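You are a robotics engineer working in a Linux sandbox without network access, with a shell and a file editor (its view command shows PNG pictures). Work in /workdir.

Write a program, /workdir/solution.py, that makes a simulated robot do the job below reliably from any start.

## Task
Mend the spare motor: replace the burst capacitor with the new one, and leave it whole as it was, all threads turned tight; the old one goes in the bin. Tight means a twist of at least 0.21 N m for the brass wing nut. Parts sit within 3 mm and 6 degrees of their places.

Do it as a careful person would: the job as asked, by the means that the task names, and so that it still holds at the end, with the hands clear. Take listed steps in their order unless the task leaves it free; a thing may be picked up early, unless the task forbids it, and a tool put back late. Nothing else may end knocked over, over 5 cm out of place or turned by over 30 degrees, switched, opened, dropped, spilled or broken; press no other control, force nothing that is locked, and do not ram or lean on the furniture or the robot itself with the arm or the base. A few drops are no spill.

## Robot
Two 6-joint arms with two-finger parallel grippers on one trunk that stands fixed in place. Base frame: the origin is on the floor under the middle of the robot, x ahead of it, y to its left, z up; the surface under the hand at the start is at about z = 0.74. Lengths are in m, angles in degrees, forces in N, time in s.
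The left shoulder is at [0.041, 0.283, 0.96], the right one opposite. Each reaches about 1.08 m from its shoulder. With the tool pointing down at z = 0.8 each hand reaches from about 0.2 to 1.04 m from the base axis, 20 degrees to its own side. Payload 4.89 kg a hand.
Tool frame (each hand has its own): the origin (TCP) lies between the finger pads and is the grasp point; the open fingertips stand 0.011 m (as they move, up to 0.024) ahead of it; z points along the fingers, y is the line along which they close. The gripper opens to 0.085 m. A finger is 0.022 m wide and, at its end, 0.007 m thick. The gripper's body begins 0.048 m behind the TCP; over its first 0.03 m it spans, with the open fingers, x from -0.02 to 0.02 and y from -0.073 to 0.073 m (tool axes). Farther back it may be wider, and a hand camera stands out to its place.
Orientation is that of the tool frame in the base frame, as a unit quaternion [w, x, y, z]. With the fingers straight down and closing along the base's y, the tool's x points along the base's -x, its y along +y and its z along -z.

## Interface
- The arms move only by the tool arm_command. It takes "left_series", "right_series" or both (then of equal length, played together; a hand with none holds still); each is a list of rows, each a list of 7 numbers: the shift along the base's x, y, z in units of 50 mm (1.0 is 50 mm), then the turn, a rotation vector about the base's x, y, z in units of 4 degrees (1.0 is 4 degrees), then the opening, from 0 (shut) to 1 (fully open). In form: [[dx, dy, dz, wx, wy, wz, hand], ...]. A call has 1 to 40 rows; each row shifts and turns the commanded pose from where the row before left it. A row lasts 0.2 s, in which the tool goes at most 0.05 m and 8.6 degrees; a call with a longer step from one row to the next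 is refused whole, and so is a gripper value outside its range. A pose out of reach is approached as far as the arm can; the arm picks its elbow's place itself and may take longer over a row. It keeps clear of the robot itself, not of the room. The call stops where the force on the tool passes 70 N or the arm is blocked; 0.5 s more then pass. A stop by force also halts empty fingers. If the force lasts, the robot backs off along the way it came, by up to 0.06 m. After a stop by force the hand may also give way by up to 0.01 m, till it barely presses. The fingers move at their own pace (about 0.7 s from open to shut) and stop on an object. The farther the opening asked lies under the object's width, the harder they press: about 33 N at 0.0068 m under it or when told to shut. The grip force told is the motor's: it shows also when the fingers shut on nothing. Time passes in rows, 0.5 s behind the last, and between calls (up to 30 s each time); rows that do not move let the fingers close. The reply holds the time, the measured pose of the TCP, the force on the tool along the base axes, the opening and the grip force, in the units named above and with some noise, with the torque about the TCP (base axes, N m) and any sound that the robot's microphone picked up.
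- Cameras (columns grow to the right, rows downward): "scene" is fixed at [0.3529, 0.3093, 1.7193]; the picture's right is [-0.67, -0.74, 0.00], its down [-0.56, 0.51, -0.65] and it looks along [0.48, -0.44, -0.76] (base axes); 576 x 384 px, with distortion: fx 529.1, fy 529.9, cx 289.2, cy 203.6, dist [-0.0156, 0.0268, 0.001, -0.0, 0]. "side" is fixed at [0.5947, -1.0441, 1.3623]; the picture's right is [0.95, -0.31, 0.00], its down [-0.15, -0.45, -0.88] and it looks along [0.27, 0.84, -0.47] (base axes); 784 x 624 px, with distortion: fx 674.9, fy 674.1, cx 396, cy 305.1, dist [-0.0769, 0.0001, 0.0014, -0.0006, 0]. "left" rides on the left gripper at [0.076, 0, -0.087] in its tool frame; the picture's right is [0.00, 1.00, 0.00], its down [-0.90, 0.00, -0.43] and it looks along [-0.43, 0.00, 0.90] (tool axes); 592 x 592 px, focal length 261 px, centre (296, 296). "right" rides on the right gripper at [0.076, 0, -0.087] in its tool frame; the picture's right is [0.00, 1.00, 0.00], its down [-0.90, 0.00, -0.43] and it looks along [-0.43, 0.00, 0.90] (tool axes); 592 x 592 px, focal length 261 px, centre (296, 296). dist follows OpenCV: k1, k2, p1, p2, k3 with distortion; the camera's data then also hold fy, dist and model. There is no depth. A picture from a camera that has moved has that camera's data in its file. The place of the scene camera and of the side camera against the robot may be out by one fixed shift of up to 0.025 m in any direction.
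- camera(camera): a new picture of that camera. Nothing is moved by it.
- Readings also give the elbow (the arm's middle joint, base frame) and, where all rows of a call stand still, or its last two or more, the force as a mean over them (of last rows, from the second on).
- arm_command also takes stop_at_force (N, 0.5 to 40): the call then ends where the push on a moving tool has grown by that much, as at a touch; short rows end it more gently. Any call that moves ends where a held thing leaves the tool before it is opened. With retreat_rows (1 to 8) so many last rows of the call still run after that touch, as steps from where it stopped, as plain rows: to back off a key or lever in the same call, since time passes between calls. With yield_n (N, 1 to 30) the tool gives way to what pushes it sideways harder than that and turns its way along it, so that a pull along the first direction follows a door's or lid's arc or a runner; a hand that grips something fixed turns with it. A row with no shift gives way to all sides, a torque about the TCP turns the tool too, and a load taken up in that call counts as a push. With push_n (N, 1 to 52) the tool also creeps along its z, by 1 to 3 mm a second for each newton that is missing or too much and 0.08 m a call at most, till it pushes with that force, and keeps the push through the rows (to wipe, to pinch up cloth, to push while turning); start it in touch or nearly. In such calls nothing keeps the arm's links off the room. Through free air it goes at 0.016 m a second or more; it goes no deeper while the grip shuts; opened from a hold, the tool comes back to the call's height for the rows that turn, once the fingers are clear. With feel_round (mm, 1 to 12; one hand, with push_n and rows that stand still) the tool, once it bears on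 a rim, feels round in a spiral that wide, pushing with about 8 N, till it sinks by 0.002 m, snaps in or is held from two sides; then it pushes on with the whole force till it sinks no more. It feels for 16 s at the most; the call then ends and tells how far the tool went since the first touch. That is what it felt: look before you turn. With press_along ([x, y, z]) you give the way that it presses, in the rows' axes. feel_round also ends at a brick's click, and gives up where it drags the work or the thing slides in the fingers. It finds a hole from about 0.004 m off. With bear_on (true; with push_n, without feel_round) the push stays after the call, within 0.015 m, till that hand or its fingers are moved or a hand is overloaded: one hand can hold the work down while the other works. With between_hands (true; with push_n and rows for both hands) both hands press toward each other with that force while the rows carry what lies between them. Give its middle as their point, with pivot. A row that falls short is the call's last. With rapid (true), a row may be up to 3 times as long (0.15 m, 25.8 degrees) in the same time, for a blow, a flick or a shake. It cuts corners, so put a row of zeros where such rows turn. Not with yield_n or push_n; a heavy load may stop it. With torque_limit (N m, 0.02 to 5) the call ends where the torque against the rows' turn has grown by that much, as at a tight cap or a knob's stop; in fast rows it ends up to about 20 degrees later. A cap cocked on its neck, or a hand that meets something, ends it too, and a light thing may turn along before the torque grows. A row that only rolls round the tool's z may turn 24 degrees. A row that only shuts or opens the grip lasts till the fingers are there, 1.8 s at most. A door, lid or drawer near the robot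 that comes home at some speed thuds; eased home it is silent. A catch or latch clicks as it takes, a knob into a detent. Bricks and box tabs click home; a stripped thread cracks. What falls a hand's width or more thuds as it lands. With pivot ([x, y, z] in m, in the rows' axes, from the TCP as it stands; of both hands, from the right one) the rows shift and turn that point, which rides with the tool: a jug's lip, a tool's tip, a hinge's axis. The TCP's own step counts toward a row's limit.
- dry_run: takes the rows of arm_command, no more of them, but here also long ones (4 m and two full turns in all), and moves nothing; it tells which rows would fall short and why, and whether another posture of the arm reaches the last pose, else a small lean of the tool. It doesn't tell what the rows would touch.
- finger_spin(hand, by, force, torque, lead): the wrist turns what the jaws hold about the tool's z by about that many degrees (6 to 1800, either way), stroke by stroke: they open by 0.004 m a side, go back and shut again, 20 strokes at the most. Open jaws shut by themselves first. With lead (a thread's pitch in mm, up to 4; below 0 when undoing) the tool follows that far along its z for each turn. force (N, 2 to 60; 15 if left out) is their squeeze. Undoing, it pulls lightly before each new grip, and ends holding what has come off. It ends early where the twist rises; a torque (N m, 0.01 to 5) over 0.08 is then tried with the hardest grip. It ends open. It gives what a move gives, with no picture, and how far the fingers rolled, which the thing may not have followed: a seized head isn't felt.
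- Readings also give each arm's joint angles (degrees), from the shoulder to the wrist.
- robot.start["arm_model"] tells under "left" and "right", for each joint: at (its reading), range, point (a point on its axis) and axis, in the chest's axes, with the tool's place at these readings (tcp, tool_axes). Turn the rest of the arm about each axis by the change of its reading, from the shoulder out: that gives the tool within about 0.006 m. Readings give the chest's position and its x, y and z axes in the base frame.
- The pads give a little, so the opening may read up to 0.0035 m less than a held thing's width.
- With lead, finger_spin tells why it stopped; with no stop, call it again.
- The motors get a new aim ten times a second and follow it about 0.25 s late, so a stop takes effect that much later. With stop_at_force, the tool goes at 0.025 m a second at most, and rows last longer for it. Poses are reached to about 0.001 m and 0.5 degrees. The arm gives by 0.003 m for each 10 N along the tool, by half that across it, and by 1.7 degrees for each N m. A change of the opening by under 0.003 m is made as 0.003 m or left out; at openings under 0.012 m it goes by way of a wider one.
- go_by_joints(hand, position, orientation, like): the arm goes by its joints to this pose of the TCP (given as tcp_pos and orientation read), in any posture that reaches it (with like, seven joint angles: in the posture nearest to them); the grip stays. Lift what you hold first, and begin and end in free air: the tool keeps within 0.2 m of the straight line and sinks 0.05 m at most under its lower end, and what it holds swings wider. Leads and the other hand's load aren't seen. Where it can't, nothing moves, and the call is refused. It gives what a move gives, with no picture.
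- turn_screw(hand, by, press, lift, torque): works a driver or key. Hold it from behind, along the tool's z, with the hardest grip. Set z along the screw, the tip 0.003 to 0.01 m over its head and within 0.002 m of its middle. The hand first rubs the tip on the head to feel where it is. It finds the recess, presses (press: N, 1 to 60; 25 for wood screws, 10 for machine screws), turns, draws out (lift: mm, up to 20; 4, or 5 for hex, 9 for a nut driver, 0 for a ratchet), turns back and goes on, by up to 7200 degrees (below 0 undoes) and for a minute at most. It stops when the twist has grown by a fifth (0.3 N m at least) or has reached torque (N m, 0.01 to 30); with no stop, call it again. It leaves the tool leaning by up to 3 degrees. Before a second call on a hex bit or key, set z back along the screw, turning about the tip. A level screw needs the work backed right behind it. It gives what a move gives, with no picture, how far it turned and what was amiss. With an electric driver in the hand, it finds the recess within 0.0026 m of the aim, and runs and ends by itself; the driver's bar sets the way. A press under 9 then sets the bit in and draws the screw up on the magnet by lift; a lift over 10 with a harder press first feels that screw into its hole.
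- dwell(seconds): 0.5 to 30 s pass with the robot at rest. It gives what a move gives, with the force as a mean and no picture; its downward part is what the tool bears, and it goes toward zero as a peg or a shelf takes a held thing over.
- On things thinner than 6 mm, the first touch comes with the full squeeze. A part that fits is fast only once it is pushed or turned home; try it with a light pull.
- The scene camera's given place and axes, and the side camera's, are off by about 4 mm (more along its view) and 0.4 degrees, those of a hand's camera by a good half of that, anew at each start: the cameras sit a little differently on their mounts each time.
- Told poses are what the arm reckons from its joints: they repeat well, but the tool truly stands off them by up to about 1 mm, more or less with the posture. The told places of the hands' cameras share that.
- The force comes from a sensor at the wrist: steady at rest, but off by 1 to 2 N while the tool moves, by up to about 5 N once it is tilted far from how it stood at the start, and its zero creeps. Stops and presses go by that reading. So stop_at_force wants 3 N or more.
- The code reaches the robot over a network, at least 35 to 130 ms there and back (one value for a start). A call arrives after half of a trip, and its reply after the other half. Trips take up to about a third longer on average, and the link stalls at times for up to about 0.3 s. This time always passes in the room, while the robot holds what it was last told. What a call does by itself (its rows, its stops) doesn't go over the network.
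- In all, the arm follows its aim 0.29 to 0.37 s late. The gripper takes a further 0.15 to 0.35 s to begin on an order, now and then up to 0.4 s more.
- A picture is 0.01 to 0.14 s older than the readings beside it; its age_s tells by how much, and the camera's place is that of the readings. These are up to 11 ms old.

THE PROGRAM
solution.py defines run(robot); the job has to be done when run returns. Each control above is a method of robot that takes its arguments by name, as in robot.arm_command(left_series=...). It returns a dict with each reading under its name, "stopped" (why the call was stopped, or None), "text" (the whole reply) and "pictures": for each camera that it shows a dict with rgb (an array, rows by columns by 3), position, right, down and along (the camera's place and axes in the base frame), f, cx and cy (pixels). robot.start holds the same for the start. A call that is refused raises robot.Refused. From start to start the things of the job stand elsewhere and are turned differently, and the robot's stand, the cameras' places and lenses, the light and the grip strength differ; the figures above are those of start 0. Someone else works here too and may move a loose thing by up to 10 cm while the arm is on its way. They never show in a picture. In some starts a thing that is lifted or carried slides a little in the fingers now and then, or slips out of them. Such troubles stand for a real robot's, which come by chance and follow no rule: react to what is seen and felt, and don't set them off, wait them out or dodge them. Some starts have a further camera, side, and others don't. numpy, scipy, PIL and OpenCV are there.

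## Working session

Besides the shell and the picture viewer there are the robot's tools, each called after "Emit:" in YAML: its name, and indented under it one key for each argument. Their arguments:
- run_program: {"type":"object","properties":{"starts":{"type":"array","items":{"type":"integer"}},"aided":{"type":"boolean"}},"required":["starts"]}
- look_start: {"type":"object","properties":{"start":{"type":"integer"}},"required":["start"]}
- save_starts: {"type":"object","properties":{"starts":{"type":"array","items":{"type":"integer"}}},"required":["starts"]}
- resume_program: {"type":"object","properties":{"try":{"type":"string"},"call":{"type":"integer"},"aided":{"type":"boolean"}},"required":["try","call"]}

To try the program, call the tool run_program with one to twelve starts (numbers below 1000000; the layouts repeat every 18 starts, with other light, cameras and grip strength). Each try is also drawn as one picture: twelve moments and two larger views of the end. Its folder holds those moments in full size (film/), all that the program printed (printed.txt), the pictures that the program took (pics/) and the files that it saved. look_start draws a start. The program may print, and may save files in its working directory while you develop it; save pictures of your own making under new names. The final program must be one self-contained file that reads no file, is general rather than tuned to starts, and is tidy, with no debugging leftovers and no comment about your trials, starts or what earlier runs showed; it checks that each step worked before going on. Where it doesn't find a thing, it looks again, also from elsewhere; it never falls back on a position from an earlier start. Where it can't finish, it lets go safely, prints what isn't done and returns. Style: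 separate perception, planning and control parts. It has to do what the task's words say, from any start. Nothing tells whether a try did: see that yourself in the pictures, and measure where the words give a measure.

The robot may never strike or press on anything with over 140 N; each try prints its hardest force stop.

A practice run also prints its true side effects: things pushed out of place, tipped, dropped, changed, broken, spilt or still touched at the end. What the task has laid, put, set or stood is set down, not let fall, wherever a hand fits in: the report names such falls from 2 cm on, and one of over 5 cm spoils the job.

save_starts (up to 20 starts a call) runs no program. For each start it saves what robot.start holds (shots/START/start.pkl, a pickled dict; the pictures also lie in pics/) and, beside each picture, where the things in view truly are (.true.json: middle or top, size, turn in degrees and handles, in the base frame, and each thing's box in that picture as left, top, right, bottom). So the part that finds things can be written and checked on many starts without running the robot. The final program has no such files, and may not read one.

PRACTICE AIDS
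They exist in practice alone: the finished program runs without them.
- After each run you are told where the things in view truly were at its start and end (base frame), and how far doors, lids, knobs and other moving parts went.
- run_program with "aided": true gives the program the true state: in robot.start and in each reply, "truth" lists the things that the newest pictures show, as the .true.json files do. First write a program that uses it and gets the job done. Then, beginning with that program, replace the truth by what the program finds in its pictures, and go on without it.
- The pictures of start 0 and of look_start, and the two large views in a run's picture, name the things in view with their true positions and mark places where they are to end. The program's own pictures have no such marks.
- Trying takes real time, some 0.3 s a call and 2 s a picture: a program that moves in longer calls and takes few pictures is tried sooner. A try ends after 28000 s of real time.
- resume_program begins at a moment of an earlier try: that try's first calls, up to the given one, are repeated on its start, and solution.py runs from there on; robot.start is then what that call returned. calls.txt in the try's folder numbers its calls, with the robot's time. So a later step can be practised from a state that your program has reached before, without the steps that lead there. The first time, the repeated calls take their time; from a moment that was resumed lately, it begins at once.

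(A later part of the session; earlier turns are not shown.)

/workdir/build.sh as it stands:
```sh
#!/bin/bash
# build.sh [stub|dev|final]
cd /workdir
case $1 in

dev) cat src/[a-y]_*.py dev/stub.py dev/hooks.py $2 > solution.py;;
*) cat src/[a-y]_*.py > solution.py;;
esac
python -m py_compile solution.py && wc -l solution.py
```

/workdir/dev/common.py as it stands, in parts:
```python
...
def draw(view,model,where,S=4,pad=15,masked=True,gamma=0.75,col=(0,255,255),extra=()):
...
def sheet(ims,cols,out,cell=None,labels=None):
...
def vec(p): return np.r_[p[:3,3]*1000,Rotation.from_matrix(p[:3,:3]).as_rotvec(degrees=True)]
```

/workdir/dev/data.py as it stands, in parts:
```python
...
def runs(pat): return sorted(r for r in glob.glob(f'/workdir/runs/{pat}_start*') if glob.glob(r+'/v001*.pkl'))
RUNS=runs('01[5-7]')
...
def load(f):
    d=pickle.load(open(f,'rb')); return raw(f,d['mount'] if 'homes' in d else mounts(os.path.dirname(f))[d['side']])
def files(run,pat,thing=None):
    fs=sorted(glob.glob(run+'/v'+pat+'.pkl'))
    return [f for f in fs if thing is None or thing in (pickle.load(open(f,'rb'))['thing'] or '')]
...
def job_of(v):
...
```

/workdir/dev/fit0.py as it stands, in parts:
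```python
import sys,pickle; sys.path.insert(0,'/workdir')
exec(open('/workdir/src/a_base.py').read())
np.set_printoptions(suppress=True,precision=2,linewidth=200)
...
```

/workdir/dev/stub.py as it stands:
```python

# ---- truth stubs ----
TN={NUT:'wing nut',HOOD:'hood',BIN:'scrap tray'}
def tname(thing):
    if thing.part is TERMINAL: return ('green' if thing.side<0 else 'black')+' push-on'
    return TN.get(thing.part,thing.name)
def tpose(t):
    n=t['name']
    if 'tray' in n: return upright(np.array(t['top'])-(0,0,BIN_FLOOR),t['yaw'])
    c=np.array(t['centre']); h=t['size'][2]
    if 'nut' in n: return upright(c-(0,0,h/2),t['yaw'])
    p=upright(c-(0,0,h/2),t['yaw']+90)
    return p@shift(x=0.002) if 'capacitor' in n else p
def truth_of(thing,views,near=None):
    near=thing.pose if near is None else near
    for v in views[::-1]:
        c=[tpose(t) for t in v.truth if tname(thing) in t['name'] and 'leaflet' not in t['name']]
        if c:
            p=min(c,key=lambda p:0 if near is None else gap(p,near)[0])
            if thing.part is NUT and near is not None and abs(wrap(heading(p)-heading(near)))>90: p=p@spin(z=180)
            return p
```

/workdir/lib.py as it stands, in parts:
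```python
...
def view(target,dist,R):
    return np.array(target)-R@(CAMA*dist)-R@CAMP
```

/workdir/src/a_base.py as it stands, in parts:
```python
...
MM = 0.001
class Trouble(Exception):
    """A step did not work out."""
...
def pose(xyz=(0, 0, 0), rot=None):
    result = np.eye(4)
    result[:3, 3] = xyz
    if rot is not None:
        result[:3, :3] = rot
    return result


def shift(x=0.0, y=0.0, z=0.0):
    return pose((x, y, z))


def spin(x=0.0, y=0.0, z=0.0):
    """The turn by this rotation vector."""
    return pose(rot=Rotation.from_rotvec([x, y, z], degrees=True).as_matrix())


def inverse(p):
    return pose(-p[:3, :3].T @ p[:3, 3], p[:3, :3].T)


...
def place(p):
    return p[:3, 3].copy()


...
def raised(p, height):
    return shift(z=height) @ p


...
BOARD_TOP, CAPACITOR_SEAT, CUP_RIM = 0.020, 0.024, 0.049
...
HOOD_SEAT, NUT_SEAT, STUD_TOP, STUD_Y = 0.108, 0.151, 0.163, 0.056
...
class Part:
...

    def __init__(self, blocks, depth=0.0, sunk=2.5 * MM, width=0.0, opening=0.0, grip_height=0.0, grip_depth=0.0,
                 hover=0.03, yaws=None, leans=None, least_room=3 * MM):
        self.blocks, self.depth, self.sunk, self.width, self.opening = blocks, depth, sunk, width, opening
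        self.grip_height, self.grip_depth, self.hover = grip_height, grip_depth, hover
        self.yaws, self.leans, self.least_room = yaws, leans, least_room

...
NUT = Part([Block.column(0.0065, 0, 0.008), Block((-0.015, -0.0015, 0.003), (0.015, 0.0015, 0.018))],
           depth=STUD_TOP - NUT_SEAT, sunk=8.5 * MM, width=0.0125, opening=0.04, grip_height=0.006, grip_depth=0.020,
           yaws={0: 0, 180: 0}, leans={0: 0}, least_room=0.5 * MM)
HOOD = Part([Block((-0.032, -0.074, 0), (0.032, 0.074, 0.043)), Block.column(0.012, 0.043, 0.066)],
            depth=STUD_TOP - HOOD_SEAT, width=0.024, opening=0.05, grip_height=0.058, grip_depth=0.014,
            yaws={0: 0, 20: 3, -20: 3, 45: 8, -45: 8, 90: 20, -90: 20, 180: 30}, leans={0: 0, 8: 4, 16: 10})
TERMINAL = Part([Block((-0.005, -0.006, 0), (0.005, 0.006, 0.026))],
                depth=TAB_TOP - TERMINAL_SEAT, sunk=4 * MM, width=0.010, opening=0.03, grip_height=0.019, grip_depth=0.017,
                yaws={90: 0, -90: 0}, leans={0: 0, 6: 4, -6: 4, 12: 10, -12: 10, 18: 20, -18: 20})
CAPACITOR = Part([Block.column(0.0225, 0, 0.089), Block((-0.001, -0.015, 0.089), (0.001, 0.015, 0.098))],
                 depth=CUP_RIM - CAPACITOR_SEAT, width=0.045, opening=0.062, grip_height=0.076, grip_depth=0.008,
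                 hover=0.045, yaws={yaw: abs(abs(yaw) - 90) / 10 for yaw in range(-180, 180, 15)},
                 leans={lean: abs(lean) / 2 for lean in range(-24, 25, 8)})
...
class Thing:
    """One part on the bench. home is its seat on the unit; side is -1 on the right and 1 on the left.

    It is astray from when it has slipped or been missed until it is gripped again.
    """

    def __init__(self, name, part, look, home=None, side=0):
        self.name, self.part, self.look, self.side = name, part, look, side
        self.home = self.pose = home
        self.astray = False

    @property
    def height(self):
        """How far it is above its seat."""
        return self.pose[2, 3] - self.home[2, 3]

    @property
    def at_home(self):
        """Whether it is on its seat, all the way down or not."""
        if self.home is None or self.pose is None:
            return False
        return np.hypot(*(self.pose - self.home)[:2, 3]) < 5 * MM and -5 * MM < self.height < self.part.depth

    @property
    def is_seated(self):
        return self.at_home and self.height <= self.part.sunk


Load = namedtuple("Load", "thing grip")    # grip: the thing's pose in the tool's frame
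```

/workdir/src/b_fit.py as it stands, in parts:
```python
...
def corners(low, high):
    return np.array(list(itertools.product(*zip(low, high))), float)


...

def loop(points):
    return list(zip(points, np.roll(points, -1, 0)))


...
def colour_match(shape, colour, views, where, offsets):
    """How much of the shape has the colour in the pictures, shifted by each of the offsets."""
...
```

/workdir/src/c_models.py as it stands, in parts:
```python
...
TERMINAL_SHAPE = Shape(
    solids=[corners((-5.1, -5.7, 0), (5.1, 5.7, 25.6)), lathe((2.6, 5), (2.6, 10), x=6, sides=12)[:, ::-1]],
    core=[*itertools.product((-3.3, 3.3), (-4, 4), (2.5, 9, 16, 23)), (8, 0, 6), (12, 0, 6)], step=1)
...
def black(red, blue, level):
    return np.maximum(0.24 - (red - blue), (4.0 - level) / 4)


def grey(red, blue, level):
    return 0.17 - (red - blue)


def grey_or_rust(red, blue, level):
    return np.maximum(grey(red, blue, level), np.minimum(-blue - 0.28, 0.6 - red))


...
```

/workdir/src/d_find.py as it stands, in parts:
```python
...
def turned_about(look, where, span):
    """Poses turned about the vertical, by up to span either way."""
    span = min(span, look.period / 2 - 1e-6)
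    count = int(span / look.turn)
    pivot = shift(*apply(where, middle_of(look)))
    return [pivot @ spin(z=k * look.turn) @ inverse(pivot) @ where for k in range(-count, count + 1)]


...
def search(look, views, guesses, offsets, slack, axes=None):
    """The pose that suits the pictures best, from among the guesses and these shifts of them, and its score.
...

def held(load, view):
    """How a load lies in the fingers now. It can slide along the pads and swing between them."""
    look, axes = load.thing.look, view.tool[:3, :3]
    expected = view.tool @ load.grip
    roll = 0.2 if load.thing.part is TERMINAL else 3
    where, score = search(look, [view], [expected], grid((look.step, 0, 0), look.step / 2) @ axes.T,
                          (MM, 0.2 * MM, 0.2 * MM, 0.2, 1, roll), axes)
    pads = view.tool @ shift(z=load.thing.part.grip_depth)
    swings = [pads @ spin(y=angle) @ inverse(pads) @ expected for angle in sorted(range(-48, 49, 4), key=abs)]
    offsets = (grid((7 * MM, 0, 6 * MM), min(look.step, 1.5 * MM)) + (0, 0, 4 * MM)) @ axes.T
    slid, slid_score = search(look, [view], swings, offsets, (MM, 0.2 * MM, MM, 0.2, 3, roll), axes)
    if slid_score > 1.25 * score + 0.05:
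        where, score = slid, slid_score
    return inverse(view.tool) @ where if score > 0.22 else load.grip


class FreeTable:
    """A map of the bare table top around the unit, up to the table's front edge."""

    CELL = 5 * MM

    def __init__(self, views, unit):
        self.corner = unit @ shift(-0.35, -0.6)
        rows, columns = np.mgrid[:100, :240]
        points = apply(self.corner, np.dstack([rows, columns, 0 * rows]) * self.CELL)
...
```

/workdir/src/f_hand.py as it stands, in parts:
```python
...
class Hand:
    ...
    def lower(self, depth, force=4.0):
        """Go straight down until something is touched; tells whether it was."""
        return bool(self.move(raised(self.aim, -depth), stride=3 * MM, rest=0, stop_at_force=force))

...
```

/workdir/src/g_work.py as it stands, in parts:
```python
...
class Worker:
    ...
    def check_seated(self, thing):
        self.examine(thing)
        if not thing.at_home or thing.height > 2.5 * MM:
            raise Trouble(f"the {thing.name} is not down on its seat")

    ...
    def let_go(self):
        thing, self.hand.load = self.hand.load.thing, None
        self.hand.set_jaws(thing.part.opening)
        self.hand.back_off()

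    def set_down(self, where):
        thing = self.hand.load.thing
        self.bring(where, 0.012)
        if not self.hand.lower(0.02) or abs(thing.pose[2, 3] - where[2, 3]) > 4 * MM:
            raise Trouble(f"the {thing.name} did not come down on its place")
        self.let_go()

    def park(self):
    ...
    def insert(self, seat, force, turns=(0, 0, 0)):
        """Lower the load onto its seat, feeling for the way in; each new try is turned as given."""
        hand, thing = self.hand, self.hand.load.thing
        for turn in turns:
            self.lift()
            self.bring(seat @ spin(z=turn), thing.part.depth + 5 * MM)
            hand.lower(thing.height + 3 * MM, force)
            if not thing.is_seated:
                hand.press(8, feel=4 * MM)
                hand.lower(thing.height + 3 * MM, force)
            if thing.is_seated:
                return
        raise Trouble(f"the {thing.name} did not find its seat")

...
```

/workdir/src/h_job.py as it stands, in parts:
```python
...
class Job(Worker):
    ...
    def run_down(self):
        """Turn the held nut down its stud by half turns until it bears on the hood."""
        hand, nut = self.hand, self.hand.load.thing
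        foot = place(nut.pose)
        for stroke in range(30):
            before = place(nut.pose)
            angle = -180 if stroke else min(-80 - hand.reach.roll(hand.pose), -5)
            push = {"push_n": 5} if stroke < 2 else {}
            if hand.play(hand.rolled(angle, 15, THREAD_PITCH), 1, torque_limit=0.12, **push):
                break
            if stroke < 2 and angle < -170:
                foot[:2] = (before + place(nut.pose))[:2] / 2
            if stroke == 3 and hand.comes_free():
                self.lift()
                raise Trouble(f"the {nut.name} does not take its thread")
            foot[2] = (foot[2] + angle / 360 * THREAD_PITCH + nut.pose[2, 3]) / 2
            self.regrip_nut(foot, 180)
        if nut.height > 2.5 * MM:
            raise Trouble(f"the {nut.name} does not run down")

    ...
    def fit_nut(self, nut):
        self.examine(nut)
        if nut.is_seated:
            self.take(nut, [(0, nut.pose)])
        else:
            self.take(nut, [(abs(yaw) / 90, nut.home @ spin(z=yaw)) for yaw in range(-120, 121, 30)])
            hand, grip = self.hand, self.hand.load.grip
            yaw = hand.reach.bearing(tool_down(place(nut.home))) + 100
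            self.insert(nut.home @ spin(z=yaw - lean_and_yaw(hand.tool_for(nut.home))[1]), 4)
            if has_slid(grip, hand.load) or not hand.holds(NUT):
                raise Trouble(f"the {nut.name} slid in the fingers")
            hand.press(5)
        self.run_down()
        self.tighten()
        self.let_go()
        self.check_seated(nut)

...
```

```bash
cd /workdir && python - <<'E'
p='src/b_fit.py'; s=open(p).read()
s=s.replace('''def loop(points):''','''def bevelled(low, high, bevel):
    """The corners of a box whose edges are cut off."""
    return np.vstack([corners(low + inset, high - inset) for inset in bevel * (1 - np.eye(3))])


def loop(points):''')
open(p,'w').write(s)
p='src/c_models.py'; s=open(p).read()
s=s.replace("corners((-5.1, -5.7, 0), (5.1, 5.7, 25.6))","bevelled((-5.2, -6, 0), (5.2, 6, 26), 1.3)")
open(p,'w').write(s)
p='src/d_find.py'; s=open(p).read()
a=s.index("def held("); b=s.index("class FreeTable")
s=s[:a]+'''def held(load, view):
    """How a load lies in the fingers now. It can sink between the pads and swing between them."""
    look, part, axes = load.thing.look, load.thing.part, view.tool[:3, :3]
    expected = view.tool @ load.grip
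    swing, roll = (0, 0) if part is TERMINAL else (48, 3)
    where, score = search(look, [view], [expected], np.zeros((1, 3)), (0.15 * MM, 0.1 * MM, 0.3 * MM, 0, 0, roll), axes)
    pads = view.tool @ shift(z=part.grip_depth)
    swings = [pads @ spin(y=angle) @ inverse(pads) @ expected for angle in sorted(range(-swing, swing + 1, 3), key=abs)]
    sinks = np.outer(np.arange(-2, 15) * MM, axes @ (-axes[2] * (1, 0, 1)))
    slid, slid_score = search(look, [view], swings, sinks, (0.15 * MM, 0.1 * MM, MM, 0, swing / 24, roll), axes)
    if slid_score > 1.15 * score + 0.03:
        where, score = slid, slid_score
    return inverse(view.tool) @ where if score > 0.22 else load.grip


'''+s[b:]
open(p,'w').write(s)
p='src/g_work.py'; s=open(p).read()
s=s.replace('''        if not self.hand.lower(0.02) or abs(thing.pose[2, 3] - where[2, 3]) > 4 * MM:
            raise Trouble(f"the {thing.name} did not come down on its place")
        self.let_go()
''','''        if not self.hand.lower(0.022) or thing.pose[2, 3] > where[2, 3] + 9 * MM:
            raise Trouble(f"the {thing.name} did not come down on its place")
        self.let_go()
        thing.pose = raised(thing.pose, where[2, 3] - thing.pose[2, 3])
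''')
open(p,'w').write(s)
E
cat > dev/t14.py <<'E'
exec(open('/workdir/dev/data.py').read())
rng=np.random.default_rng(2); out={}; ims=[];L=[]
for R in RUNS+runs('018'):
  for f in files(R,'*'):
    d=pickle.load(open(f,'rb'))
    if d['grip'] is None or d['names'][-1] not in('bring',): continue
    v=load(f); j=job_of(v); t=j.thing; g=v.tool@d['grip']; p=truth_of(t,[v],g)
    if p is None or max(x.get('tilt',0) for x in v.truth if tname(t) in x['name'])>2: continue
    for slide in (0,3,7):
        e=v.tool[:3,0]*rng.normal()*.0004+(0,0,slide*MM); g=shift(*e)@p@spin(z=rng.uniform(-3,3)*(t.part is CAPACITOR))
        q=v.tool@held(Load(t,inverse(v.tool)@g),v)
        r=np.r_[(place(inverse(v.tool)@q)-place(inverse(v.tool)@p))*1000,vec(inverse(p)@q)[3:]]; out.setdefault((tname(t)[:8],slide),[]).append(r)
for k,r in sorted(out.items()):
    r=np.array(r); print(k,len(r),'mean',r.mean(0).round(1),'sd',r.std(0).round(1),'max',np.abs(r).max(0).round(1))
E
python dev/t14.py
```

```text
('black pu', 0) 36 mean [ 0.  -0.   0.1 -0.   0.   0. ] sd [0.3 0.  0.6 0.  0.  0. ] max [0.7 0.1 2.  0.  0.  0. ]
('black pu', 3) 36 mean [-0.  -0.  -0.1 -0.  -0.   0. ] sd [0.5 0.  1.3 0.  0.  0. ] max [1.1 0.1 4.4 0.  0.  0. ]
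('black pu', 7) 36 mean [-0.1 -0.   0.  -0.  -0.   0. ] sd [0.4 0.  1.3 0.  0.  0. ] max [0.9 0.1 4.4 0.  0.  0. ]
('burst ca', 0) 36 mean [-6.3 -0.  -2.7 -5.3  0.   0.2] sd [17.8  0.3  7.1 15.   0.3  1.1] max [57.4  0.7 24.9 47.9  1.1  3.2]
('burst ca', 3) 36 mean [-8.1 -0.1 -4.4 -7.2  0.1  0.2] sd [18.8  0.4  7.7 16.4  0.4  0.6] max [54.7  1.3 24.  47.6  1.5  2.6]
('burst ca', 7) 36 mean [-4.8 -0.  -2.5 -4.4  0.1  0.1] sd [12.5  0.4  6.1 11.4  0.4  0.9] max [51.3  1.1 26.8 47.4  1.5  3.3]
('green pu', 0) 28 mean [-0.   0.   0.2 -0.   0.   0. ] sd [0.3 0.  0.3 0.  0.  0. ] max [0.7 0.1 1.5 0.  0.  0. ]
('green pu', 3) 28 mean [-0.1  0.   0.3  0.   0.   0. ] sd [0.4 0.  0.7 0.  0.  0. ] max [0.8 0.1 1.9 0.  0.  0. ]
('green pu', 7) 28 mean [-0.   0.   0.2  0.   0.   0. ] sd [0.3 0.  0.6 0.  0.  0. ] max [0.7 0.1 1.6 0.  0.  0. ]
('hood', 0) 26 mean [-0.5 -0.  -0.4  0.  -0.1  0. ] sd [0.5 0.3 0.4 0.  0.5 0.2] max [1.7 0.5 1.4 0.1 2.1 0.6]
('hood', 3) 26 mean [-0.4 -0.  -0.8  0.  -0.2  0. ] sd [0.5 0.3 0.6 0.  0.6 0.2] max [1.7 0.5 2.1 0.  2.1 0.6]
('hood', 7) 26 mean [-0.7 -0.  -0.4  0.  -0.5  0. ] sd [0.5 0.3 0.4 0.  0.5 0.2] max [1.7 0.6 1.4 0.1 2.2 0.6]
('new capa', 0) 19 mean [ 0.1  0.  -0.2 -0.  -0.   0.1] sd [0.3 0.3 0.6 0.  0.1 1. ] max [0.7 0.7 1.6 0.1 0.2 3. ]
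('new capa', 3) 19 mean [ 0.4  0.  -0.7 -0.   0.   0. ] sd [0.4 0.3 0.9 0.2 0.  0.8] max [1.3 0.8 2.  0.5 0.1 1.7]
('new capa', 7) 19 mean [ 0.2  0.  -0.2 -0.1  0.   0.2] sd [0.7 0.3 0.7 0.4 0.1 1. ] max [1.6 0.8 1.6 0.6 0.2 2.9]
('wing nut', 0) 54 mean [ 0.  -0.  -0.4  0.  -0.2 -0.2] sd [0.4 0.2 0.8 0.1 3.1 0.7] max [ 1.8  0.5  3.2  0.7 13.9  3.4]
('wing nut', 3) 54 mean [ 0.3 -0.  -1.2 -0.   0.6 -0.2] sd [0.6 0.2 1.2 0.3 8.3 0.8] max [ 1.9  0.6  3.   1.4 29.   3.1]
('wing nut', 7) 54 mean [ 0.1 -0.1 -0.8 -0.1  3.6 -0.1] sd [ 0.6  0.2  1.6  0.6 15.5  0.9] max [ 1.2  0.5  5.4  2.6 49.5  3.1]
```

```bash
cd /workdir && grep -h "LOOK.*hood-bring" runs/018*/log.txt; grep -h "held hood\|held.*nut" runs/018*/log.txt; cat > /tmp/t.py <<'E'
exec(open('/workdir/dev/data.py').read())
ims=[];L=[]
for R in RUNS:
  for f in files(R,'*scrap_old-bring')[:1]:
    v=load(f); j=job_of(v); t=j.thing; g=v.tool@v.d['grip']; p=truth_of(t,[v],g)
    if p is None: continue
    q,s=search(t.look,[v],[p],np.zeros((1,3)),(0.15 * MM, 0.1 * MM, 0.3 * MM, 0, 0, 3), v.tool[:3,:3])
    ims.append(draw(v,t.look.shape,q,2.6,10)); L.append(f"{s:.2f} {colour_match(t.look.shape,t.look.colour,[v],q,np.zeros((1,3)))[0]:.2f}")
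sheet(ims[:12],6,'a',(320,420),L)
E
python /tmp/t.py
```

```text
  LOOK 027_r_remove_hood-bring hood [([0.886, -0.385, 0.788], -90.0, 2)]
  LOOK 027_l_remove_hood-bring hood [([0.766, 0.286, 0.794], -90.0, 1)]
  LOOK 027_r_remove_hood-bring hood [([0.755, -0.32, 0.793], -90.0, 0)]
  LOOK 027_r_remove_hood-bring hood [([0.764, -0.286, 0.792], -90.0, 0)]
  held right wing nut [-0.6 -0.  -0. ] 0.3 [0.73, 0.7] 0.1s ERR [-0.8  0.1  0.8] 0.7
  held left wing nut [ 0.1 -0.  -0. ] 0.8 [0.63, 0.66] 0.1s ERR [ 0.7 -0.2  0.2] 0.3
  held hood [-1.6 -0.   4.4] 1.9 [0.45, 0.75] 0.2s ERR [0.3 0.3 0.8] -0.3
  held right wing nut [-0.3 -0.1 -0. ] 2.2 [0.55, 0.55] 0.1s ERR [1.1 0.6 0.4] -0.0
  held left wing nut [-0.4 -0.  -0. ] 1.0 [0.49, 0.48] 0.1s ERR [-0.  -0.1 -0.3] 0.1
  held hood [-0.8  0.1 -0.2] 1.0 [0.8, 0.8] 0.2s ERR [-0.1 -0.2 -0.3] 0.3
  held right wing nut [ 0.1  0.  -0. ] 4.2 [0.26, 0.27] 0.1s ERR [-0.8 -0.3  1. ] 24.6
  held left wing nut [-0.2 -0.1  0. ] 1.9 [0.59, 0.58] 0.1s ERR [ 0.   0.1 -0.3] 0.2
  held hood [-0.3  0.   0.1] 0.1 [0.85, 0.85] 0.2s ERR [-0.4  0.4  1.2] -0.0
  held right wing nut [-0.1 -0.   0. ] 1.5 [0.53, 0.59] 0.1s ERR [0.9 0.1 0.7] -0.4
  held left wing nut [-0.1 -0.  -0. ] 1.3 [0.58, 0.52] 0.1s ERR [ 0.3  0.3 -0.1] -0.8
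  held hood [-0.1  0.  -0.1] 0.3 [0.71, 0.71] 0.2s ERR [1.3 0.1 0.4] -0.1
```

View /workdir/v/a.png

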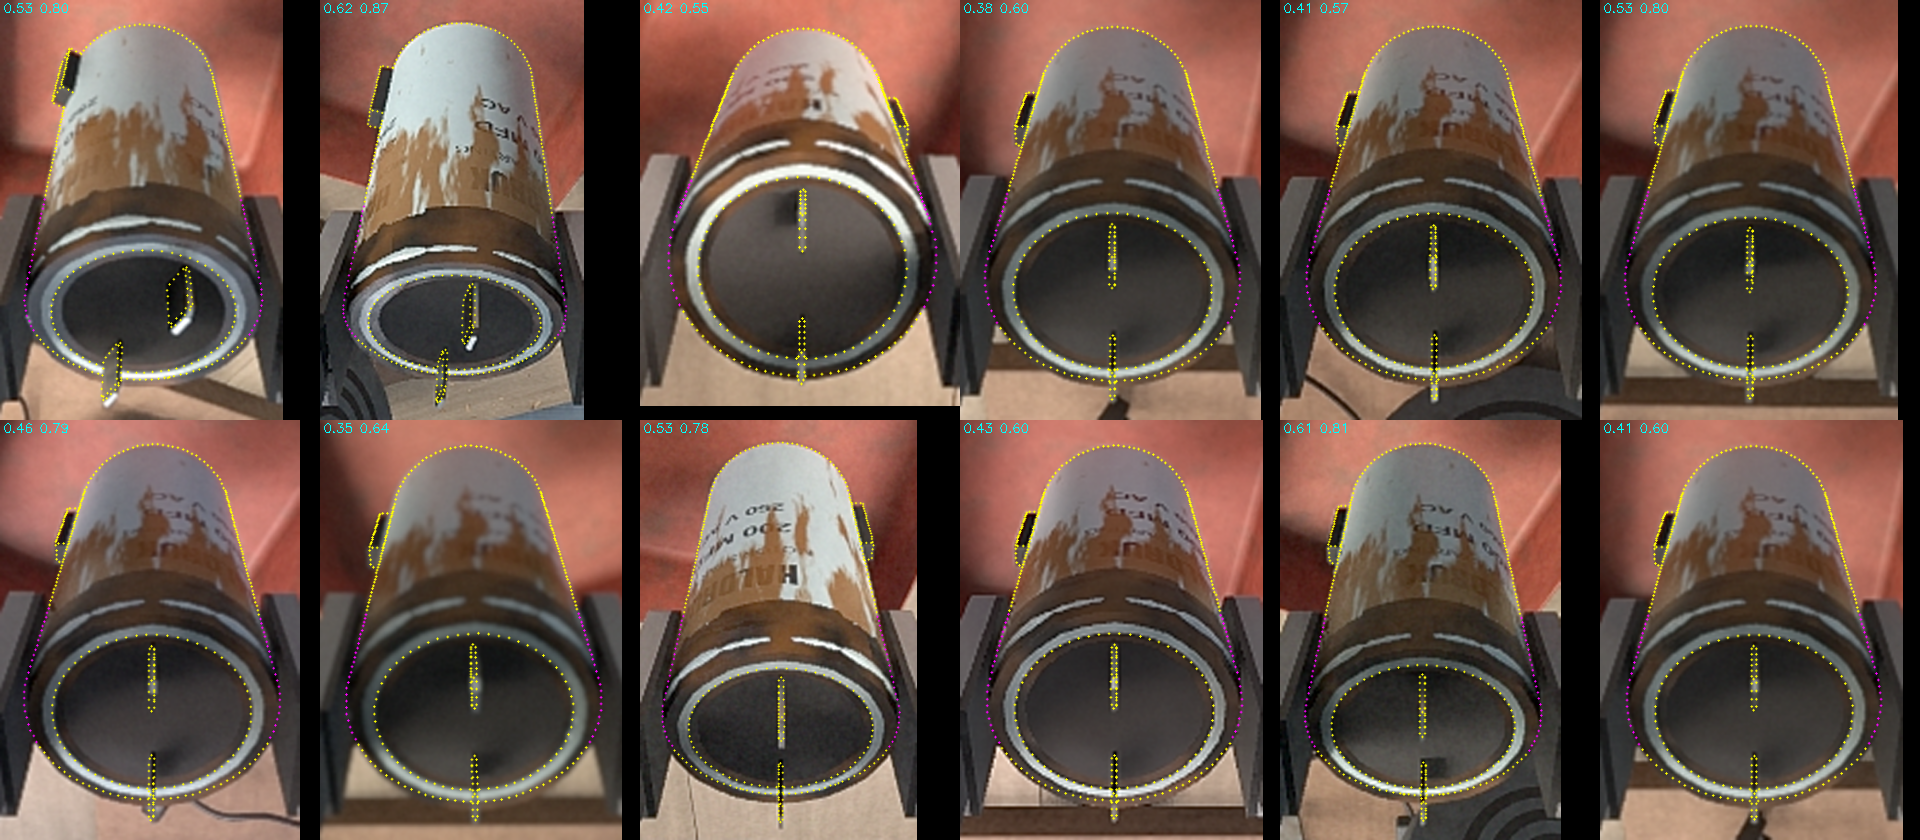

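```bash
cd /workdir && python - <<'E'
p='src/c_models.py'; s=open(p).read()
s=s.replace("np.maximum(grey(red, blue, level), np.minimum(-blue - 0.28, 0.6 - red))","np.maximum(black(red, blue, level), -blue - 0.25)")
open(p,'w').write(s)
p='src/d_find.py'; s=open(p).read()
a=s.index("def held("); b=s.index("class FreeTable")
s=s[:a]+'''def held(load, view):
    """How a load lies in the fingers now. It can sink between the pads, and a tall one shows a swing."""
    look, part, axes = load.thing.look, load.thing.part, view.tool[:3, :3]
    guesses = turned_about(look, view.tool @ load.grip, 24 if part is NUT else 0)
    swing, roll = 12 if part in (HOOD, CAPACITOR) else 0, 0 if part is TERMINAL else 3
    where, score = search(look, [view], guesses, np.zeros((1, 3)), (0.15 * MM, 0.1 * MM, 0.3 * MM, 0, 0, roll), axes)
    pads = view.tool @ shift(z=part.grip_depth)
    swings = [pads @ spin(y=angle) @ inverse(pads) @ guess for angle in range(-swing, swing + 1, 2) for guess in guesses]
    sinks = np.outer(np.arange(-2, 15) * MM, axes @ (-axes[2] * (1, 0, 1)))
    slid, slid_score = search(look, [view], swings, sinks, (0.15 * MM, 0.1 * MM, MM, 0, swing / 12, roll), axes)
    if slid_score > 1.15 * score + 0.03:
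        where, score = slid, slid_score
    return inverse(view.tool) @ where if score > 0.22 else load.grip


'''+s[b:]
open(p,'w').write(s)
E
python dev/t14.py; ./build.sh dev
```

```text
('black pu', 0) 36 mean [ 0.  -0.   0.1 -0.   0.   0. ] sd [0.3 0.  0.6 0.  0.  0. ] max [0.7 0.1 2.  0.  0.  0. ]
('black pu', 3) 36 mean [-0.  -0.  -0.1 -0.  -0.   0. ] sd [0.5 0.  1.3 0.  0.  0. ] max [1.1 0.1 4.4 0.  0.  0. ]
('black pu', 7) 36 mean [-0.1 -0.   0.  -0.  -0.   0. ] sd [0.4 0.  1.3 0.  0.  0. ] max [0.9 0.1 4.4 0.  0.  0. ]
('burst ca', 0) 36 mean [-0.   0.  -0.2 -0.   0.   0.3] sd [0.3 0.2 0.5 0.  0.1 0.8] max [0.7 0.6 1.3 0.1 0.5 2.4]
('burst ca', 3) 36 mean [ 0.2  0.  -1.5 -0.  -0.   0.2] sd [0.4 0.3 0.9 0.1 0.1 0.6] max [1.  0.6 2.7 0.3 0.3 2.6]
('burst ca', 7) 36 mean [ 0.2  0.  -0.4  0.1  0.   0.1] sd [0.7 0.3 0.9 0.5 0.1 0.7] max [3.4 0.6 4.1 2.3 0.2 2.3]
('green pu', 0) 28 mean [-0.   0.   0.2 -0.   0.   0. ] sd [0.3 0.  0.3 0.  0.  0. ] max [0.7 0.1 1.5 0.  0.  0. ]
('green pu', 3) 28 mean [-0.1  0.   0.3  0.   0.   0. ] sd [0.4 0.  0.7 0.  0.  0. ] max [0.8 0.1 1.9 0.  0.  0. ]
('green pu', 7) 28 mean [-0.   0.   0.2  0.   0.   0. ] sd [0.3 0.  0.6 0.  0.  0. ] max [0.7 0.1 1.6 0.  0.  0. ]
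('hood', 0) 26 mean [-0.5 -0.  -0.4  0.  -0.1  0. ] sd [0.5 0.3 0.4 0.  0.5 0.2] max [1.7 0.5 1.4 0.1 2.2 0.6]
('hood', 3) 26 mean [-0.4 -0.  -0.8  0.  -0.3  0. ] sd [0.5 0.3 0.6 0.  0.6 0.2] max [1.7 0.5 2.1 0.  2.2 0.6]
('hood', 7) 26 mean [-0.7 -0.  -0.4  0.  -0.5  0. ] sd [0.5 0.3 0.4 0.  0.5 0.2] max [1.6 0.6 1.5 0.1 2.3 0.6]
('new capa', 0) 19 mean [ 0.1  0.  -0.2 -0.  -0.   0.1] sd [0.3 0.3 0.6 0.  0.1 1. ] max [0.7 0.7 1.6 0.1 0.2 3. ]
('new capa', 3) 19 mean [ 0.4  0.  -0.7 -0.   0.   0. ] sd [0.4 0.3 0.8 0.1 0.  0.8] max [1.3 0.8 2.  0.5 0.1 1.7]
('new capa', 7) 19 mean [ 0.3  0.  -0.3 -0.1 -0.   0.2] sd [0.7 0.4 0.8 0.4 0.1 1. ] max [1.7 0.8 1.9 0.8 0.2 2.9]
('wing nut', 0) 54 mean [ 0.  -0.  -0.3  0.  -0.  -0.3] sd [0.3 0.2 0.6 0.  0.  1.1] max [0.9 0.6 2.8 0.1 0.1 7.2]
('wing nut', 3) 54 mean [ 0.2 -0.  -1.1 -0.   0.  -0.4] sd [0.4 0.2 1.3 0.  0.  1.6] max [0.9 0.6 3.  0.1 0.1 9.1]
('wing nut', 7) 54 mean [ 0.  -0.  -0.4 -0.  -0.  -0.3] sd [0.5 0.2 1.1 0.  0.  1.1] max [1.2 0.6 3.  0.1 0.1 7. ]
1808 solution.py
```

```bash
cd /workdir && python - <<'E'
p='src/a_base.py'; s=open(p).read()
s=s.replace("depth=0.0, sunk=2.5 * MM,","depth=0.0, sunk=0.0,").replace("sunk=8.5 * MM","sunk=0.009").replace("sunk=4 * MM","sunk=0.006")
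s=s.replace("depth=STUD_TOP - HOOD_SEAT, width","depth=STUD_TOP - HOOD_SEAT, sunk=0.006, width").replace("depth=CUP_RIM - CAPACITOR_SEAT, width","depth=CUP_RIM - CAPACITOR_SEAT, sunk=0.007, width")
s=s.replace('''    @property
    def is_seated(self):
        return self.at_home and self.height <= self.part.sunk
''','''    @property
    def has_entered(self):
        return self.at_home and self.height <= self.part.sunk

    @property
    def is_seated(self):
        return self.at_home and self.height <= 2.5 * MM
''')
open(p,'w').write(s)
p='src/g_work.py'; s=open(p).read()
s=s.replace("thing.is_seated","thing.has_entered").replace("if not thing.at_home or thing.height > 2.5 * MM:","if not thing.is_seated:")
open(p,'w').write(s)
p='src/h_job.py'; s=open(p).read()
s=s.replace("if nut.is_seated:","if nut.has_entered:").replace("        if nut.height > 2.5 * MM:","        if nut.height > 4 * MM:")
open(p,'w').write(s)
E
./build.sh dev
```

```text
1812 solution.py
```

Emit:
run_program:
  starts: [0,15,5,11,1,8]
  aided: true

```text
start 0: the program ran to its end; ended at 1127 s after 476 calls; force stops 0; side effects: none; picture: runs/019_start0/film.png
truly, at the start (base frame, m): new capacitor middle [0.775, -0.314, 0.789], turned -133.0 degrees; green terminal hood middle [0.855, -0.1, 0.881], turned -90.0 degrees; brass wing nut middle [0.855, -0.044, 0.9], turned -90.0 degrees; brass wing nut middle [0.855, -0.156, 0.9], turned -90.0 degrees; burst capacitor middle [0.853, -0.1, 0.813], turned -90.0 degrees; scrap tray top [0.88, 0.193, 0.744], turned -54.0 degrees; green motor lead middle [0.91, -0.155, 0.829]
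truly, at the end (base frame, m): new capacitor middle [0.853, -0.1, 0.813], turned -90.0 degrees; green terminal hood middle [0.855, -0.099, 0.881], turned -90.0 degrees; black push-on terminal middle [0.855, -0.088, 0.866], turned -90.0 degrees; green push-on terminal middle [0.855, -0.112, 0.866], turned -89.0 degrees; brass wing nut middle [0.855, -0.044, 0.9], turned -93.0 degrees; brass wing nut middle [0.855, -0.156, 0.9], turned -94.0 degrees; burst capacitor middle [0.879, 0.194, 0.793], turned -45.0 degrees; scrap tray top [0.88, 0.193, 0.744], turned -54.0 degrees

start 15: the program ran to its end; ended at 1210 s after 469 calls; force stops 0; side effects: none; picture: runs/019_start15/film.png
truly, at the start (base frame, m): new capacitor middle [0.86, -0.283, 0.789], turned 135.0 degrees; green terminal hood middle [0.855, -0.05, 0.881], turned -90.0 degrees; brass wing nut middle [0.855, 0.006, 0.9], turned -90.0 degrees; brass wing nut middle [0.855, -0.106, 0.9], turned -90.0 degrees; burst capacitor middle [0.853, -0.05, 0.813], turned -90.0 degrees; scrap tray top [0.873, 0.293, 0.744], turned -67.0 degrees; bin middle [0.873, 0.293, 0.765], turned -67.0 degrees
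truly, at the end (base frame, m): new capacitor middle [0.853, -0.05, 0.813], turned -90.0 degrees; green terminal hood middle [0.855, -0.05, 0.881], turned 89.0 degrees; brass wing nut middle [0.855, 0.006, 0.9], turned 48.0 degrees; brass wing nut middle [0.855, -0.106, 0.9], turned -84.0 degrees; burst capacitor middle [0.872, 0.294, 0.793], turned -89.0 degrees; scrap tray top [0.873, 0.293, 0.744], turned -67.0 degrees

start 5: the program ran to its end; ended at 892 s after 392 calls; force stops 0; side effects: none; picture: runs/019_start5/film.png
truly, at the start (base frame, m): new capacitor middle [0.866, -0.261, 0.789], turned -113.0 degrees; green terminal hood middle [0.805, 0.0, 0.881], turned -90.0 degrees; brass wing nut middle [0.805, 0.056, 0.9], turned -90.0 degrees; brass wing nut middle [0.805, -0.056, 0.9], turned -90.0 degrees; burst capacitor middle [0.803, 0.0, 0.813], turned -90.0 degrees; scrap tray top [0.937, 0.271, 0.744], turned -113.0 degrees
truly, at the end (base frame, m): new capacitor middle [0.803, 0.0, 0.813], turned -90.0 degrees; green terminal hood middle [0.766, -0.286, 0.773], turned 89.0 degrees; black push-on terminal middle [0.805, 0.012, 0.866], turned -91.0 degrees; green push-on terminal middle [0.805, -0.012, 0.866], turned -90.0 degrees; brass wing nut middle [0.675, 0.06, 0.749], turned 0.0 degrees; brass wing nut middle [0.674, -0.06, 0.749], turned 180.0 degrees; burst capacitor middle [0.926, 0.285, 0.793], turned -90.0 degrees; scrap tray top [0.937, 0.271, 0.744], turned -113.0 degrees
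  trouble: the hood slid in the fingers 774
  trouble: the hood did not come down on its place 789
  trouble: the hood did not come down on its place 798
  trouble: the hood did not come down on its place 806
  trouble: the hood did not come down on its place 816
  trouble: the hood did not come down on its place 828
Stopped because the hood did not come down on its place. Not done: put the hood back; tighten the right wing nut; tighten the left wing nut.
  trouble: the hood did not come down on its place 836
  trouble: the hood did not come down on its place 845
  trouble: the hood did not come down on its place 854
  trouble: the hood did not come down on its place 863
  trouble: the hood did not come down on its place 873
  trouble: the hood did not come down on its place 883

start 11: the program ran to its end; ended at 1152 s after 477 calls; force stops 0; side effects: none; picture: runs/019_start11/film.png
truly, at the start (base frame, m): new capacitor middle [0.731, 0.032, 0.789], turned 160.0 degrees; green terminal hood middle [0.855, 0.0, 0.881], turned -90.0 degrees; brass wing nut middle [0.855, 0.056, 0.9], turned -90.0 degrees; brass wing nut middle [0.855, -0.056, 0.9], turned -90.0 degrees; burst capacitor middle [0.853, 0.0, 0.813], turned -90.0 degrees; scrap tray top [0.928, 0.32, 0.744], turned -111.0 degrees
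truly, at the end (base frame, m): new capacitor middle [0.853, 0.0, 0.813], turned -90.0 degrees; green terminal hood middle [0.856, 0.0, 0.881], turned 90.0 degrees; brass wing nut middle [0.855, 0.056, 0.9], turned 54.0 degrees; brass wing nut middle [0.855, -0.056, 0.9], turned -85.0 degrees; burst capacitor middle [0.941, 0.324, 0.793], turned -90.0 degrees

start 1: the program ran to its end; ended at 1593 s after 596 calls; force stops 0; side effects: none; picture: runs/019_start1/film.png
truly, at the start (base frame, m): new capacitor middle [0.736, -0.424, 0.789], turned 159.0 degrees; green terminal hood middle [0.855, -0.1, 0.881], turned -90.0 degrees; brass wing nut middle [0.855, -0.044, 0.9], turned -90.0 degrees; brass wing nut middle [0.855, -0.156, 0.9], turned -90.0 degrees; burst capacitor middle [0.853, -0.1, 0.813], turned -90.0 degrees; scrap tray top [0.835, 0.188, 0.744], turned -117.0 degrees
truly, at the end (base frame, m): new capacitor middle [0.853, -0.1, 0.813], turned -90.0 degrees; green terminal hood middle [0.825, -0.35, 0.77], turned -125.0 degrees; black push-on terminal middle [0.855, -0.088, 0.866], turned -90.0 degrees; green push-on terminal middle [0.855, -0.112, 0.866], turned -90.0 degrees; brass wing nut middle [0.725, -0.041, 0.749], turned 180.0 degrees; brass wing nut middle [0.726, -0.16, 0.749], turned 180.0 degrees; burst capacitor middle [0.835, 0.187, 0.793], turned -90.0 degrees; scrap tray top [0.835, 0.188, 0.744], turned -117.0 degrees
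  trouble: the hood slipped out of the fingers 762
  trouble: the hood is not where it was 854
  trouble: the hood is not where it was 1007
  trouble: the hood is not where it was 1164
  trouble: the hood does not show clearly 1366
  trouble: the hood does not show clearly 1582
Stopped because the hood does not show clearly. Not done: put the hood back; tighten the right wing nut; tighten the left wing nut.

start 8: the program ran to its end; ended at 1192 s after 487 calls; force stops 0; side effects: none; picture: runs/019_start8/film.png
truly, at the start (base frame, m): new capacitor middle [0.662, -0.042, 0.789], turned -46.0 degrees; green terminal hood middle [0.755, -0.1, 0.881], turned -90.0 degrees; brass wing nut middle [0.755, -0.044, 0.9], turned -90.0 degrees; brass wing nut middle [0.755, -0.156, 0.9], turned -90.0 degrees; burst capacitor middle [0.753, -0.1, 0.813], turned -90.0 degrees; scrap tray top [0.841, 0.245, 0.744], turned -112.0 degrees
truly, at the end (base frame, m): new capacitor middle [0.753, -0.1, 0.813], turned -90.0 degrees; green terminal hood middle [0.756, -0.1, 0.881], turned -90.0 degrees; brass wing nut middle [0.755, -0.044, 0.9], turned -93.0 degrees; brass wing nut middle [0.755, -0.156, 0.9], turned -93.0 degrees; burst capacitor middle [0.853, 0.249, 0.793], turned -90.0 degrees; scrap tray top [0.841, 0.245, 0.744], turned -112.0 degrees
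```

```bash
cd /workdir; for s in 15 11 5; do echo == $s; grep -A40 -m1 "fit_hood" runs/019_start$s/log.txt | grep "LOOK\|find\|adjusted\|held\|TROUBLE\|take>travel\|lower" | head -12 | cut -c1-230; done; echo == 1; grep -B3 -A22 -m1 "TROUBLE" runs/019_start1/log.txt | cut -c1-250
```

```text
== 15
  LOOK 053_r_fit_hood-examine hood [([0.754, -0.32, 0.773], -90.0, 0)]
  LOOK 054_r_fit_hood-examine hood [([0.754, -0.32, 0.773], -90.0, 0)]
  find hood (0.015, 0.015) [ 754.1 -320.1  740.7] y-179.9 t0 [0.81] 0.3s ERR [ 0.1 -0.1  0.7] -179.9
789 r fit_hood>take>travel p=[ 756.8 -319.2  843.7] e=[0.9 0.2 1.1] yaw=-159.9 lean=[-2.8  7.7] F=[-0.7, -0.5, -0.7] Mz=0.0 w=50.0   
  LOOK 055_r_fit_hood-take hood [([0.754, -0.32, 0.773], -90.0, 0)]
  adjusted hood [ 753.9 -319.8  740.7] y-180.0 t0 [0.43] 0.1s ERR [-0.1  0.2  0.7] -180.0
  LOOK 056_r_fit_hood-bring hood [([0.854, -0.051, 0.949], 89.0, 0)]
  held hood [ 0.2 -0.  -0.3] 0.2 [0.36, 0.36] 0.2s ERR [ 0.4 -0.4  0.8] -179.7
817 r fit_hood>insert>lower p=[852.8 -50.6 919.6] e=[0. 0. 0.] yaw=19.8 lean=[ 2.9 -7.6] F=[0.3, -0.7, -0.2] Mz=0.04 w=24.1 h=-0.2  the force on the tool changed by as much as was asked; the c
  LOOK 057_r_fit_hood-examine hood [([0.855, -0.05, 0.881], 90.0, 3)]
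  LOOK 058_r_fit_hood-examine hood [([0.855, -0.05, 0.881], 90.0, 3)]
  find hood (0.015, 0.015) [854.2 -49.9 849.6] y-0.3 t0 [0.26, 0.23, 0.57] 0.7s ERR [-0.8  0.1  1.6] 179.7
== 11
  LOOK 053_l_fit_hood-examine hood [([0.766, 0.286, 0.773], -90.0, 0)]
  LOOK 054_l_fit_hood-examine hood [([0.766, 0.286, 0.773], -90.0, 0)]
  find hood (0.015, 0.015) [765.7 285.8 739.8] y179.8 t0 [0.7] 0.3s ERR [-0.3 -0.2 -0.2] 179.8
752 l fit_hood>take>travel p=[766.7 284.2 842.1] e=[-0.8 -0.9  0.4] yaw=159.7 lean=[2.5 7.5] F=[0.9, 1.6, -1.3] Mz=0.04 w=50.4   
  LOOK 055_l_fit_hood-take hood [([0.766, 0.286, 0.773], -90.0, 0)]
  adjusted hood [765.1 286.  739.8] y179.9 t0 [0.28] 0.1s ERR [-0.9  0.  -0.2] 179.9
  LOOK 056_l_fit_hood-bring hood [([0.856, -0.001, 0.949], 90.0, 0)]
  held hood [ 0.   0.  -0.1] 0.1 [0.33, 0.34] 0.2s ERR [ 0.   0.1 -0.5] 179.9
777 l fit_hood>insert>lower p=[854.   1. 919.] e=[0.2 0.5 2. ] yaw=-20.2 lean=[-3.2 -7.4] F=[2.4, 2.6, 1.4] Mz=-0.06 w=24.1 h=-0.7  
  LOOK 057_l_fit_hood-examine hood [([0.855, 0.0, 0.881], 90.0, 2)]
  LOOK 058_l_fit_hood-examine hood [([0.855, 0.0, 0.881], 90.0, 2)]
  find hood (0.015, 0.015) [855.7   0.5 847.7] y-0.2 t0 [0.14, 0.13, 0.43] 0.7s ERR [ 0.7  0.5 -0.3] 179.8
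== 5
  LOOK 053_r_fit_hood-examine hood [([0.765, -0.285, 0.773], -90.0, 0)]
  LOOK 054_r_fit_hood-examine hood [([0.765, -0.285, 0.773], -90.0, 0)]
  find hood (0.015, 0.015) [ 765.6 -285.5  740.3] y-180.0 t0 [0.67] 0.2s ERR [ 0.6 -0.5  0.3] -180.0
757 r fit_hood>take>travel p=[ 764.3 -286.4  842.4] e=[-1.3 -0.9  0.1] yaw=159.9 lean=[-0.2 -0.2] F=[-0.9, 1.0, 0.3] Mz=-0.01 w=50.2   
  LOOK 055_r_fit_hood-take hood [([0.765, -0.285, 0.773], -90.0, 0)]
  adjusted hood [ 764.8 -285.3  740.3] y-179.9 t0 [0.44] 0.1s ERR [-0.2 -0.3  0.3] -179.9
  LOOK 056_r_fit_hood-bring hood [([0.805, 0.0, 0.949], 90.0, 0)]
  held hood [-12.   -0.1   0.8] 11.9 [0.26, 0.33] 0.2s ERR [ 6.5 -2.1 -1.5] 179.2
  TROUBLE the hood slid in the fingers
  LOOK 057_r_recover hood [([0.806, 0.0, 0.968], 90.0, 0)]
  held hood [-5.  -0.  14.8] 6.3 [0.37, 0.48] 0.2s ERR [  7.1  -3.  -17.1] 179.1
  LOOK 058_r_recover-bring hood [([0.764, -0.284, 0.812], 90.0, 18)]
== 1
757 r fit_hood>insert>lift p=[ 854.4 -385.9  832.1] e=[-0.   0.2 -0.3] yaw=-160.0 lean=[-0.4  0.1] F=[-0.4, 1.3, -2.4] Mz=-0.02 w=23.9 h=-88.3  
760 r fit_hood>insert>bring>travel p=[ 854.3 -354.7 1008.3] e=[0. 0. 0.] yaw=-140.3 lean=[-0.1  0.1] F=[-0.2, 1.3, -0.1] Mz=-0.03 w=0.0 h=87.9 ['thud'] the held thing left the tool; the commanded pose is now the 
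762 r fit_hood>insert>bring>travel p=[ 854.4 -354.6 1008.4] e=[0.1 0.1 0.1] yaw=-140.3 lean=[-0.   0.1] F=[-0.3, 1.4, -0.2] Mz=-0.02 w=0.0 h=88.0  
  TROUBLE the hood slipped out of the fingers
764 r recover>back_off p=[ 854.3 -354.4 1047.9] e=[-0.1  0.2 -0.5] yaw=-140.3 lean=[-0.   0.1] F=[-0.6, 1.4, -0.5] Mz=-0.04 w=0.0   
774 r fit_hood>examine>views_of>travel p=[ 870.  -328.8  900.3] e=[ 0.2 -1.4  0.3] yaw=59.8 lean=[0.3 0. ] F=[-0.1, 1.5, 0.0] Mz=-0.02 w=85.1   
775 r fit_hood>examine>views_of>travel p=[ 870.  -328.7  888.6] e=[ 0.2 -1.3 -0. ] yaw=59.8 lean=[0.3 0. ] F=[-0.1, 1.6, -0.1] Mz=0.0 w=85.1   
  LOOK 056_r_fit_hood-examine hood [([0.825, -0.35, 0.77], -125.0, 133)]
780 r fit_hood>examine>views_of>travel p=[ 870.1 -381.5  888.9] e=[ 0.3 -0.   0.3] yaw=-60.0 lean=[ 0.3 -0. ] F=[-0.3, 1.5, -0.3] Mz=-0.01 w=85.1   
  LOOK 057_r_fit_hood-examine hood [([0.825, -0.35, 0.77], -125.0, 133)]
  find hood (0.015, 0.015) None [0.22] 0.3s 
  find hood (0.13, 0.13) None [0.07, 0.05, 0.16, 0.05, 0.06, 0.08, 0.23, 0.07, 0.06, 0.06, 0.05, 0.07] 3.9s 
788 r fit_hood>examine>look_around>overview>views_of>travel p=[ 833.1 -370.6 1089.7] e=[-0.1  0.1 -0. ] yaw=0.2 lean=[-0.   0.1] F=[0.2, 2.0, -0.3] Mz=-0.01 w=85.1   
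  LOOK 058_r_fit_hood-overview hood [([0.825, -0.35, 0.77], -125.0, 133)]
791 r fit_hood>examine>look_around>overview>views_of>travel p=[ 793.3 -180.7 1089.7] e=[ 0.1 -0.  -0. ] yaw=0.2 lean=[-0.   0.2] F=[0.0, 1.2, -0.3] Mz=-0.02 w=85.1   
  LOOK 059_r_fit_hood-overview hood [([0.825, -0.35, 0.77], -125.0, 133)]
795 r fit_hood>examine>look_around>overview>views_of>use_nearest>use>withdraw>travel p=[ 499.7 -330.2 1119.6] e=[-0.2 -0.3 -0.3] yaw=0.2 lean=[-0.   0.1] F=[0.0, 1.8, -0.4] Mz=-0.03 w=85.1   
799 l fit_hood>examine>look_around>overview>views_of>travel p=[ 793.7   59.1 1089.4] e=[ 0.4 -0.2 -0.3] yaw=0.2 lean=[-0.1 -0. ] F=[-0.4, -0.2, 0.9] Mz=0.04 w=84.7   
  LOOK 060_l_fit_hood-overview hood [([0.825, -0.35, 0.77], -125.0, 133)]
802 l fit_hood>examine>look_around>overview>views_of>travel p=[ 853.5  219.1 1089.2] e=[ 0.2 -0.2 -0.5] yaw=0.2 lean=[-0.1 -0. ] F=[-0.3, -0.5, 0.4] Mz=0.01 w=84.7   
  LOOK 061_l_fit_hood-overview hood [([0.825, -0.35, 0.77], -125.0, 133)]
  find hood (0.3, 0.55) None [0.18, 0.04, 0.06, 0.05, 0.07, 0.22, 0.15, 0.28, 0.05, 0.09, 0.06, 0.07, 0.03] 7.3s 
812 l fit_hood>examine>look_around>overview>views_of>use_nearest>use>withdraw>travel p=[ 501.   330.1 1119.7] e=[ 1.1  0.  -0.2] yaw=0.1 lean=[-0.1 -0.2] F=[0.0, -0.4, 0.3] Mz=0.01 w=84.7   
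816 r fit_hood>examine>look_around>overview>views_of>travel p=[ 823.8 -356.  1089.4] e=[-0.3 -1.  -0.3] yaw=60.3 lean=[-0.1  0.2] F=[0.1, 1.4, 0.1] Mz=-0.01 w=85.1   
  LOOK 062_r_fit_hood-overview hood [([0.825, -0.35, 0.77], -125.0, 133)]
819 r fit_hood>examine>look_around>overview>views_of>travel p=[ 783.8 -165.3 1089.4] e=[-0.3 -0.3 -0.3] yaw=60.3 lean=[-0.1  0.2] F=[-0.2, 1.3, -0.2] Mz=-0.02 w=85.1   
```

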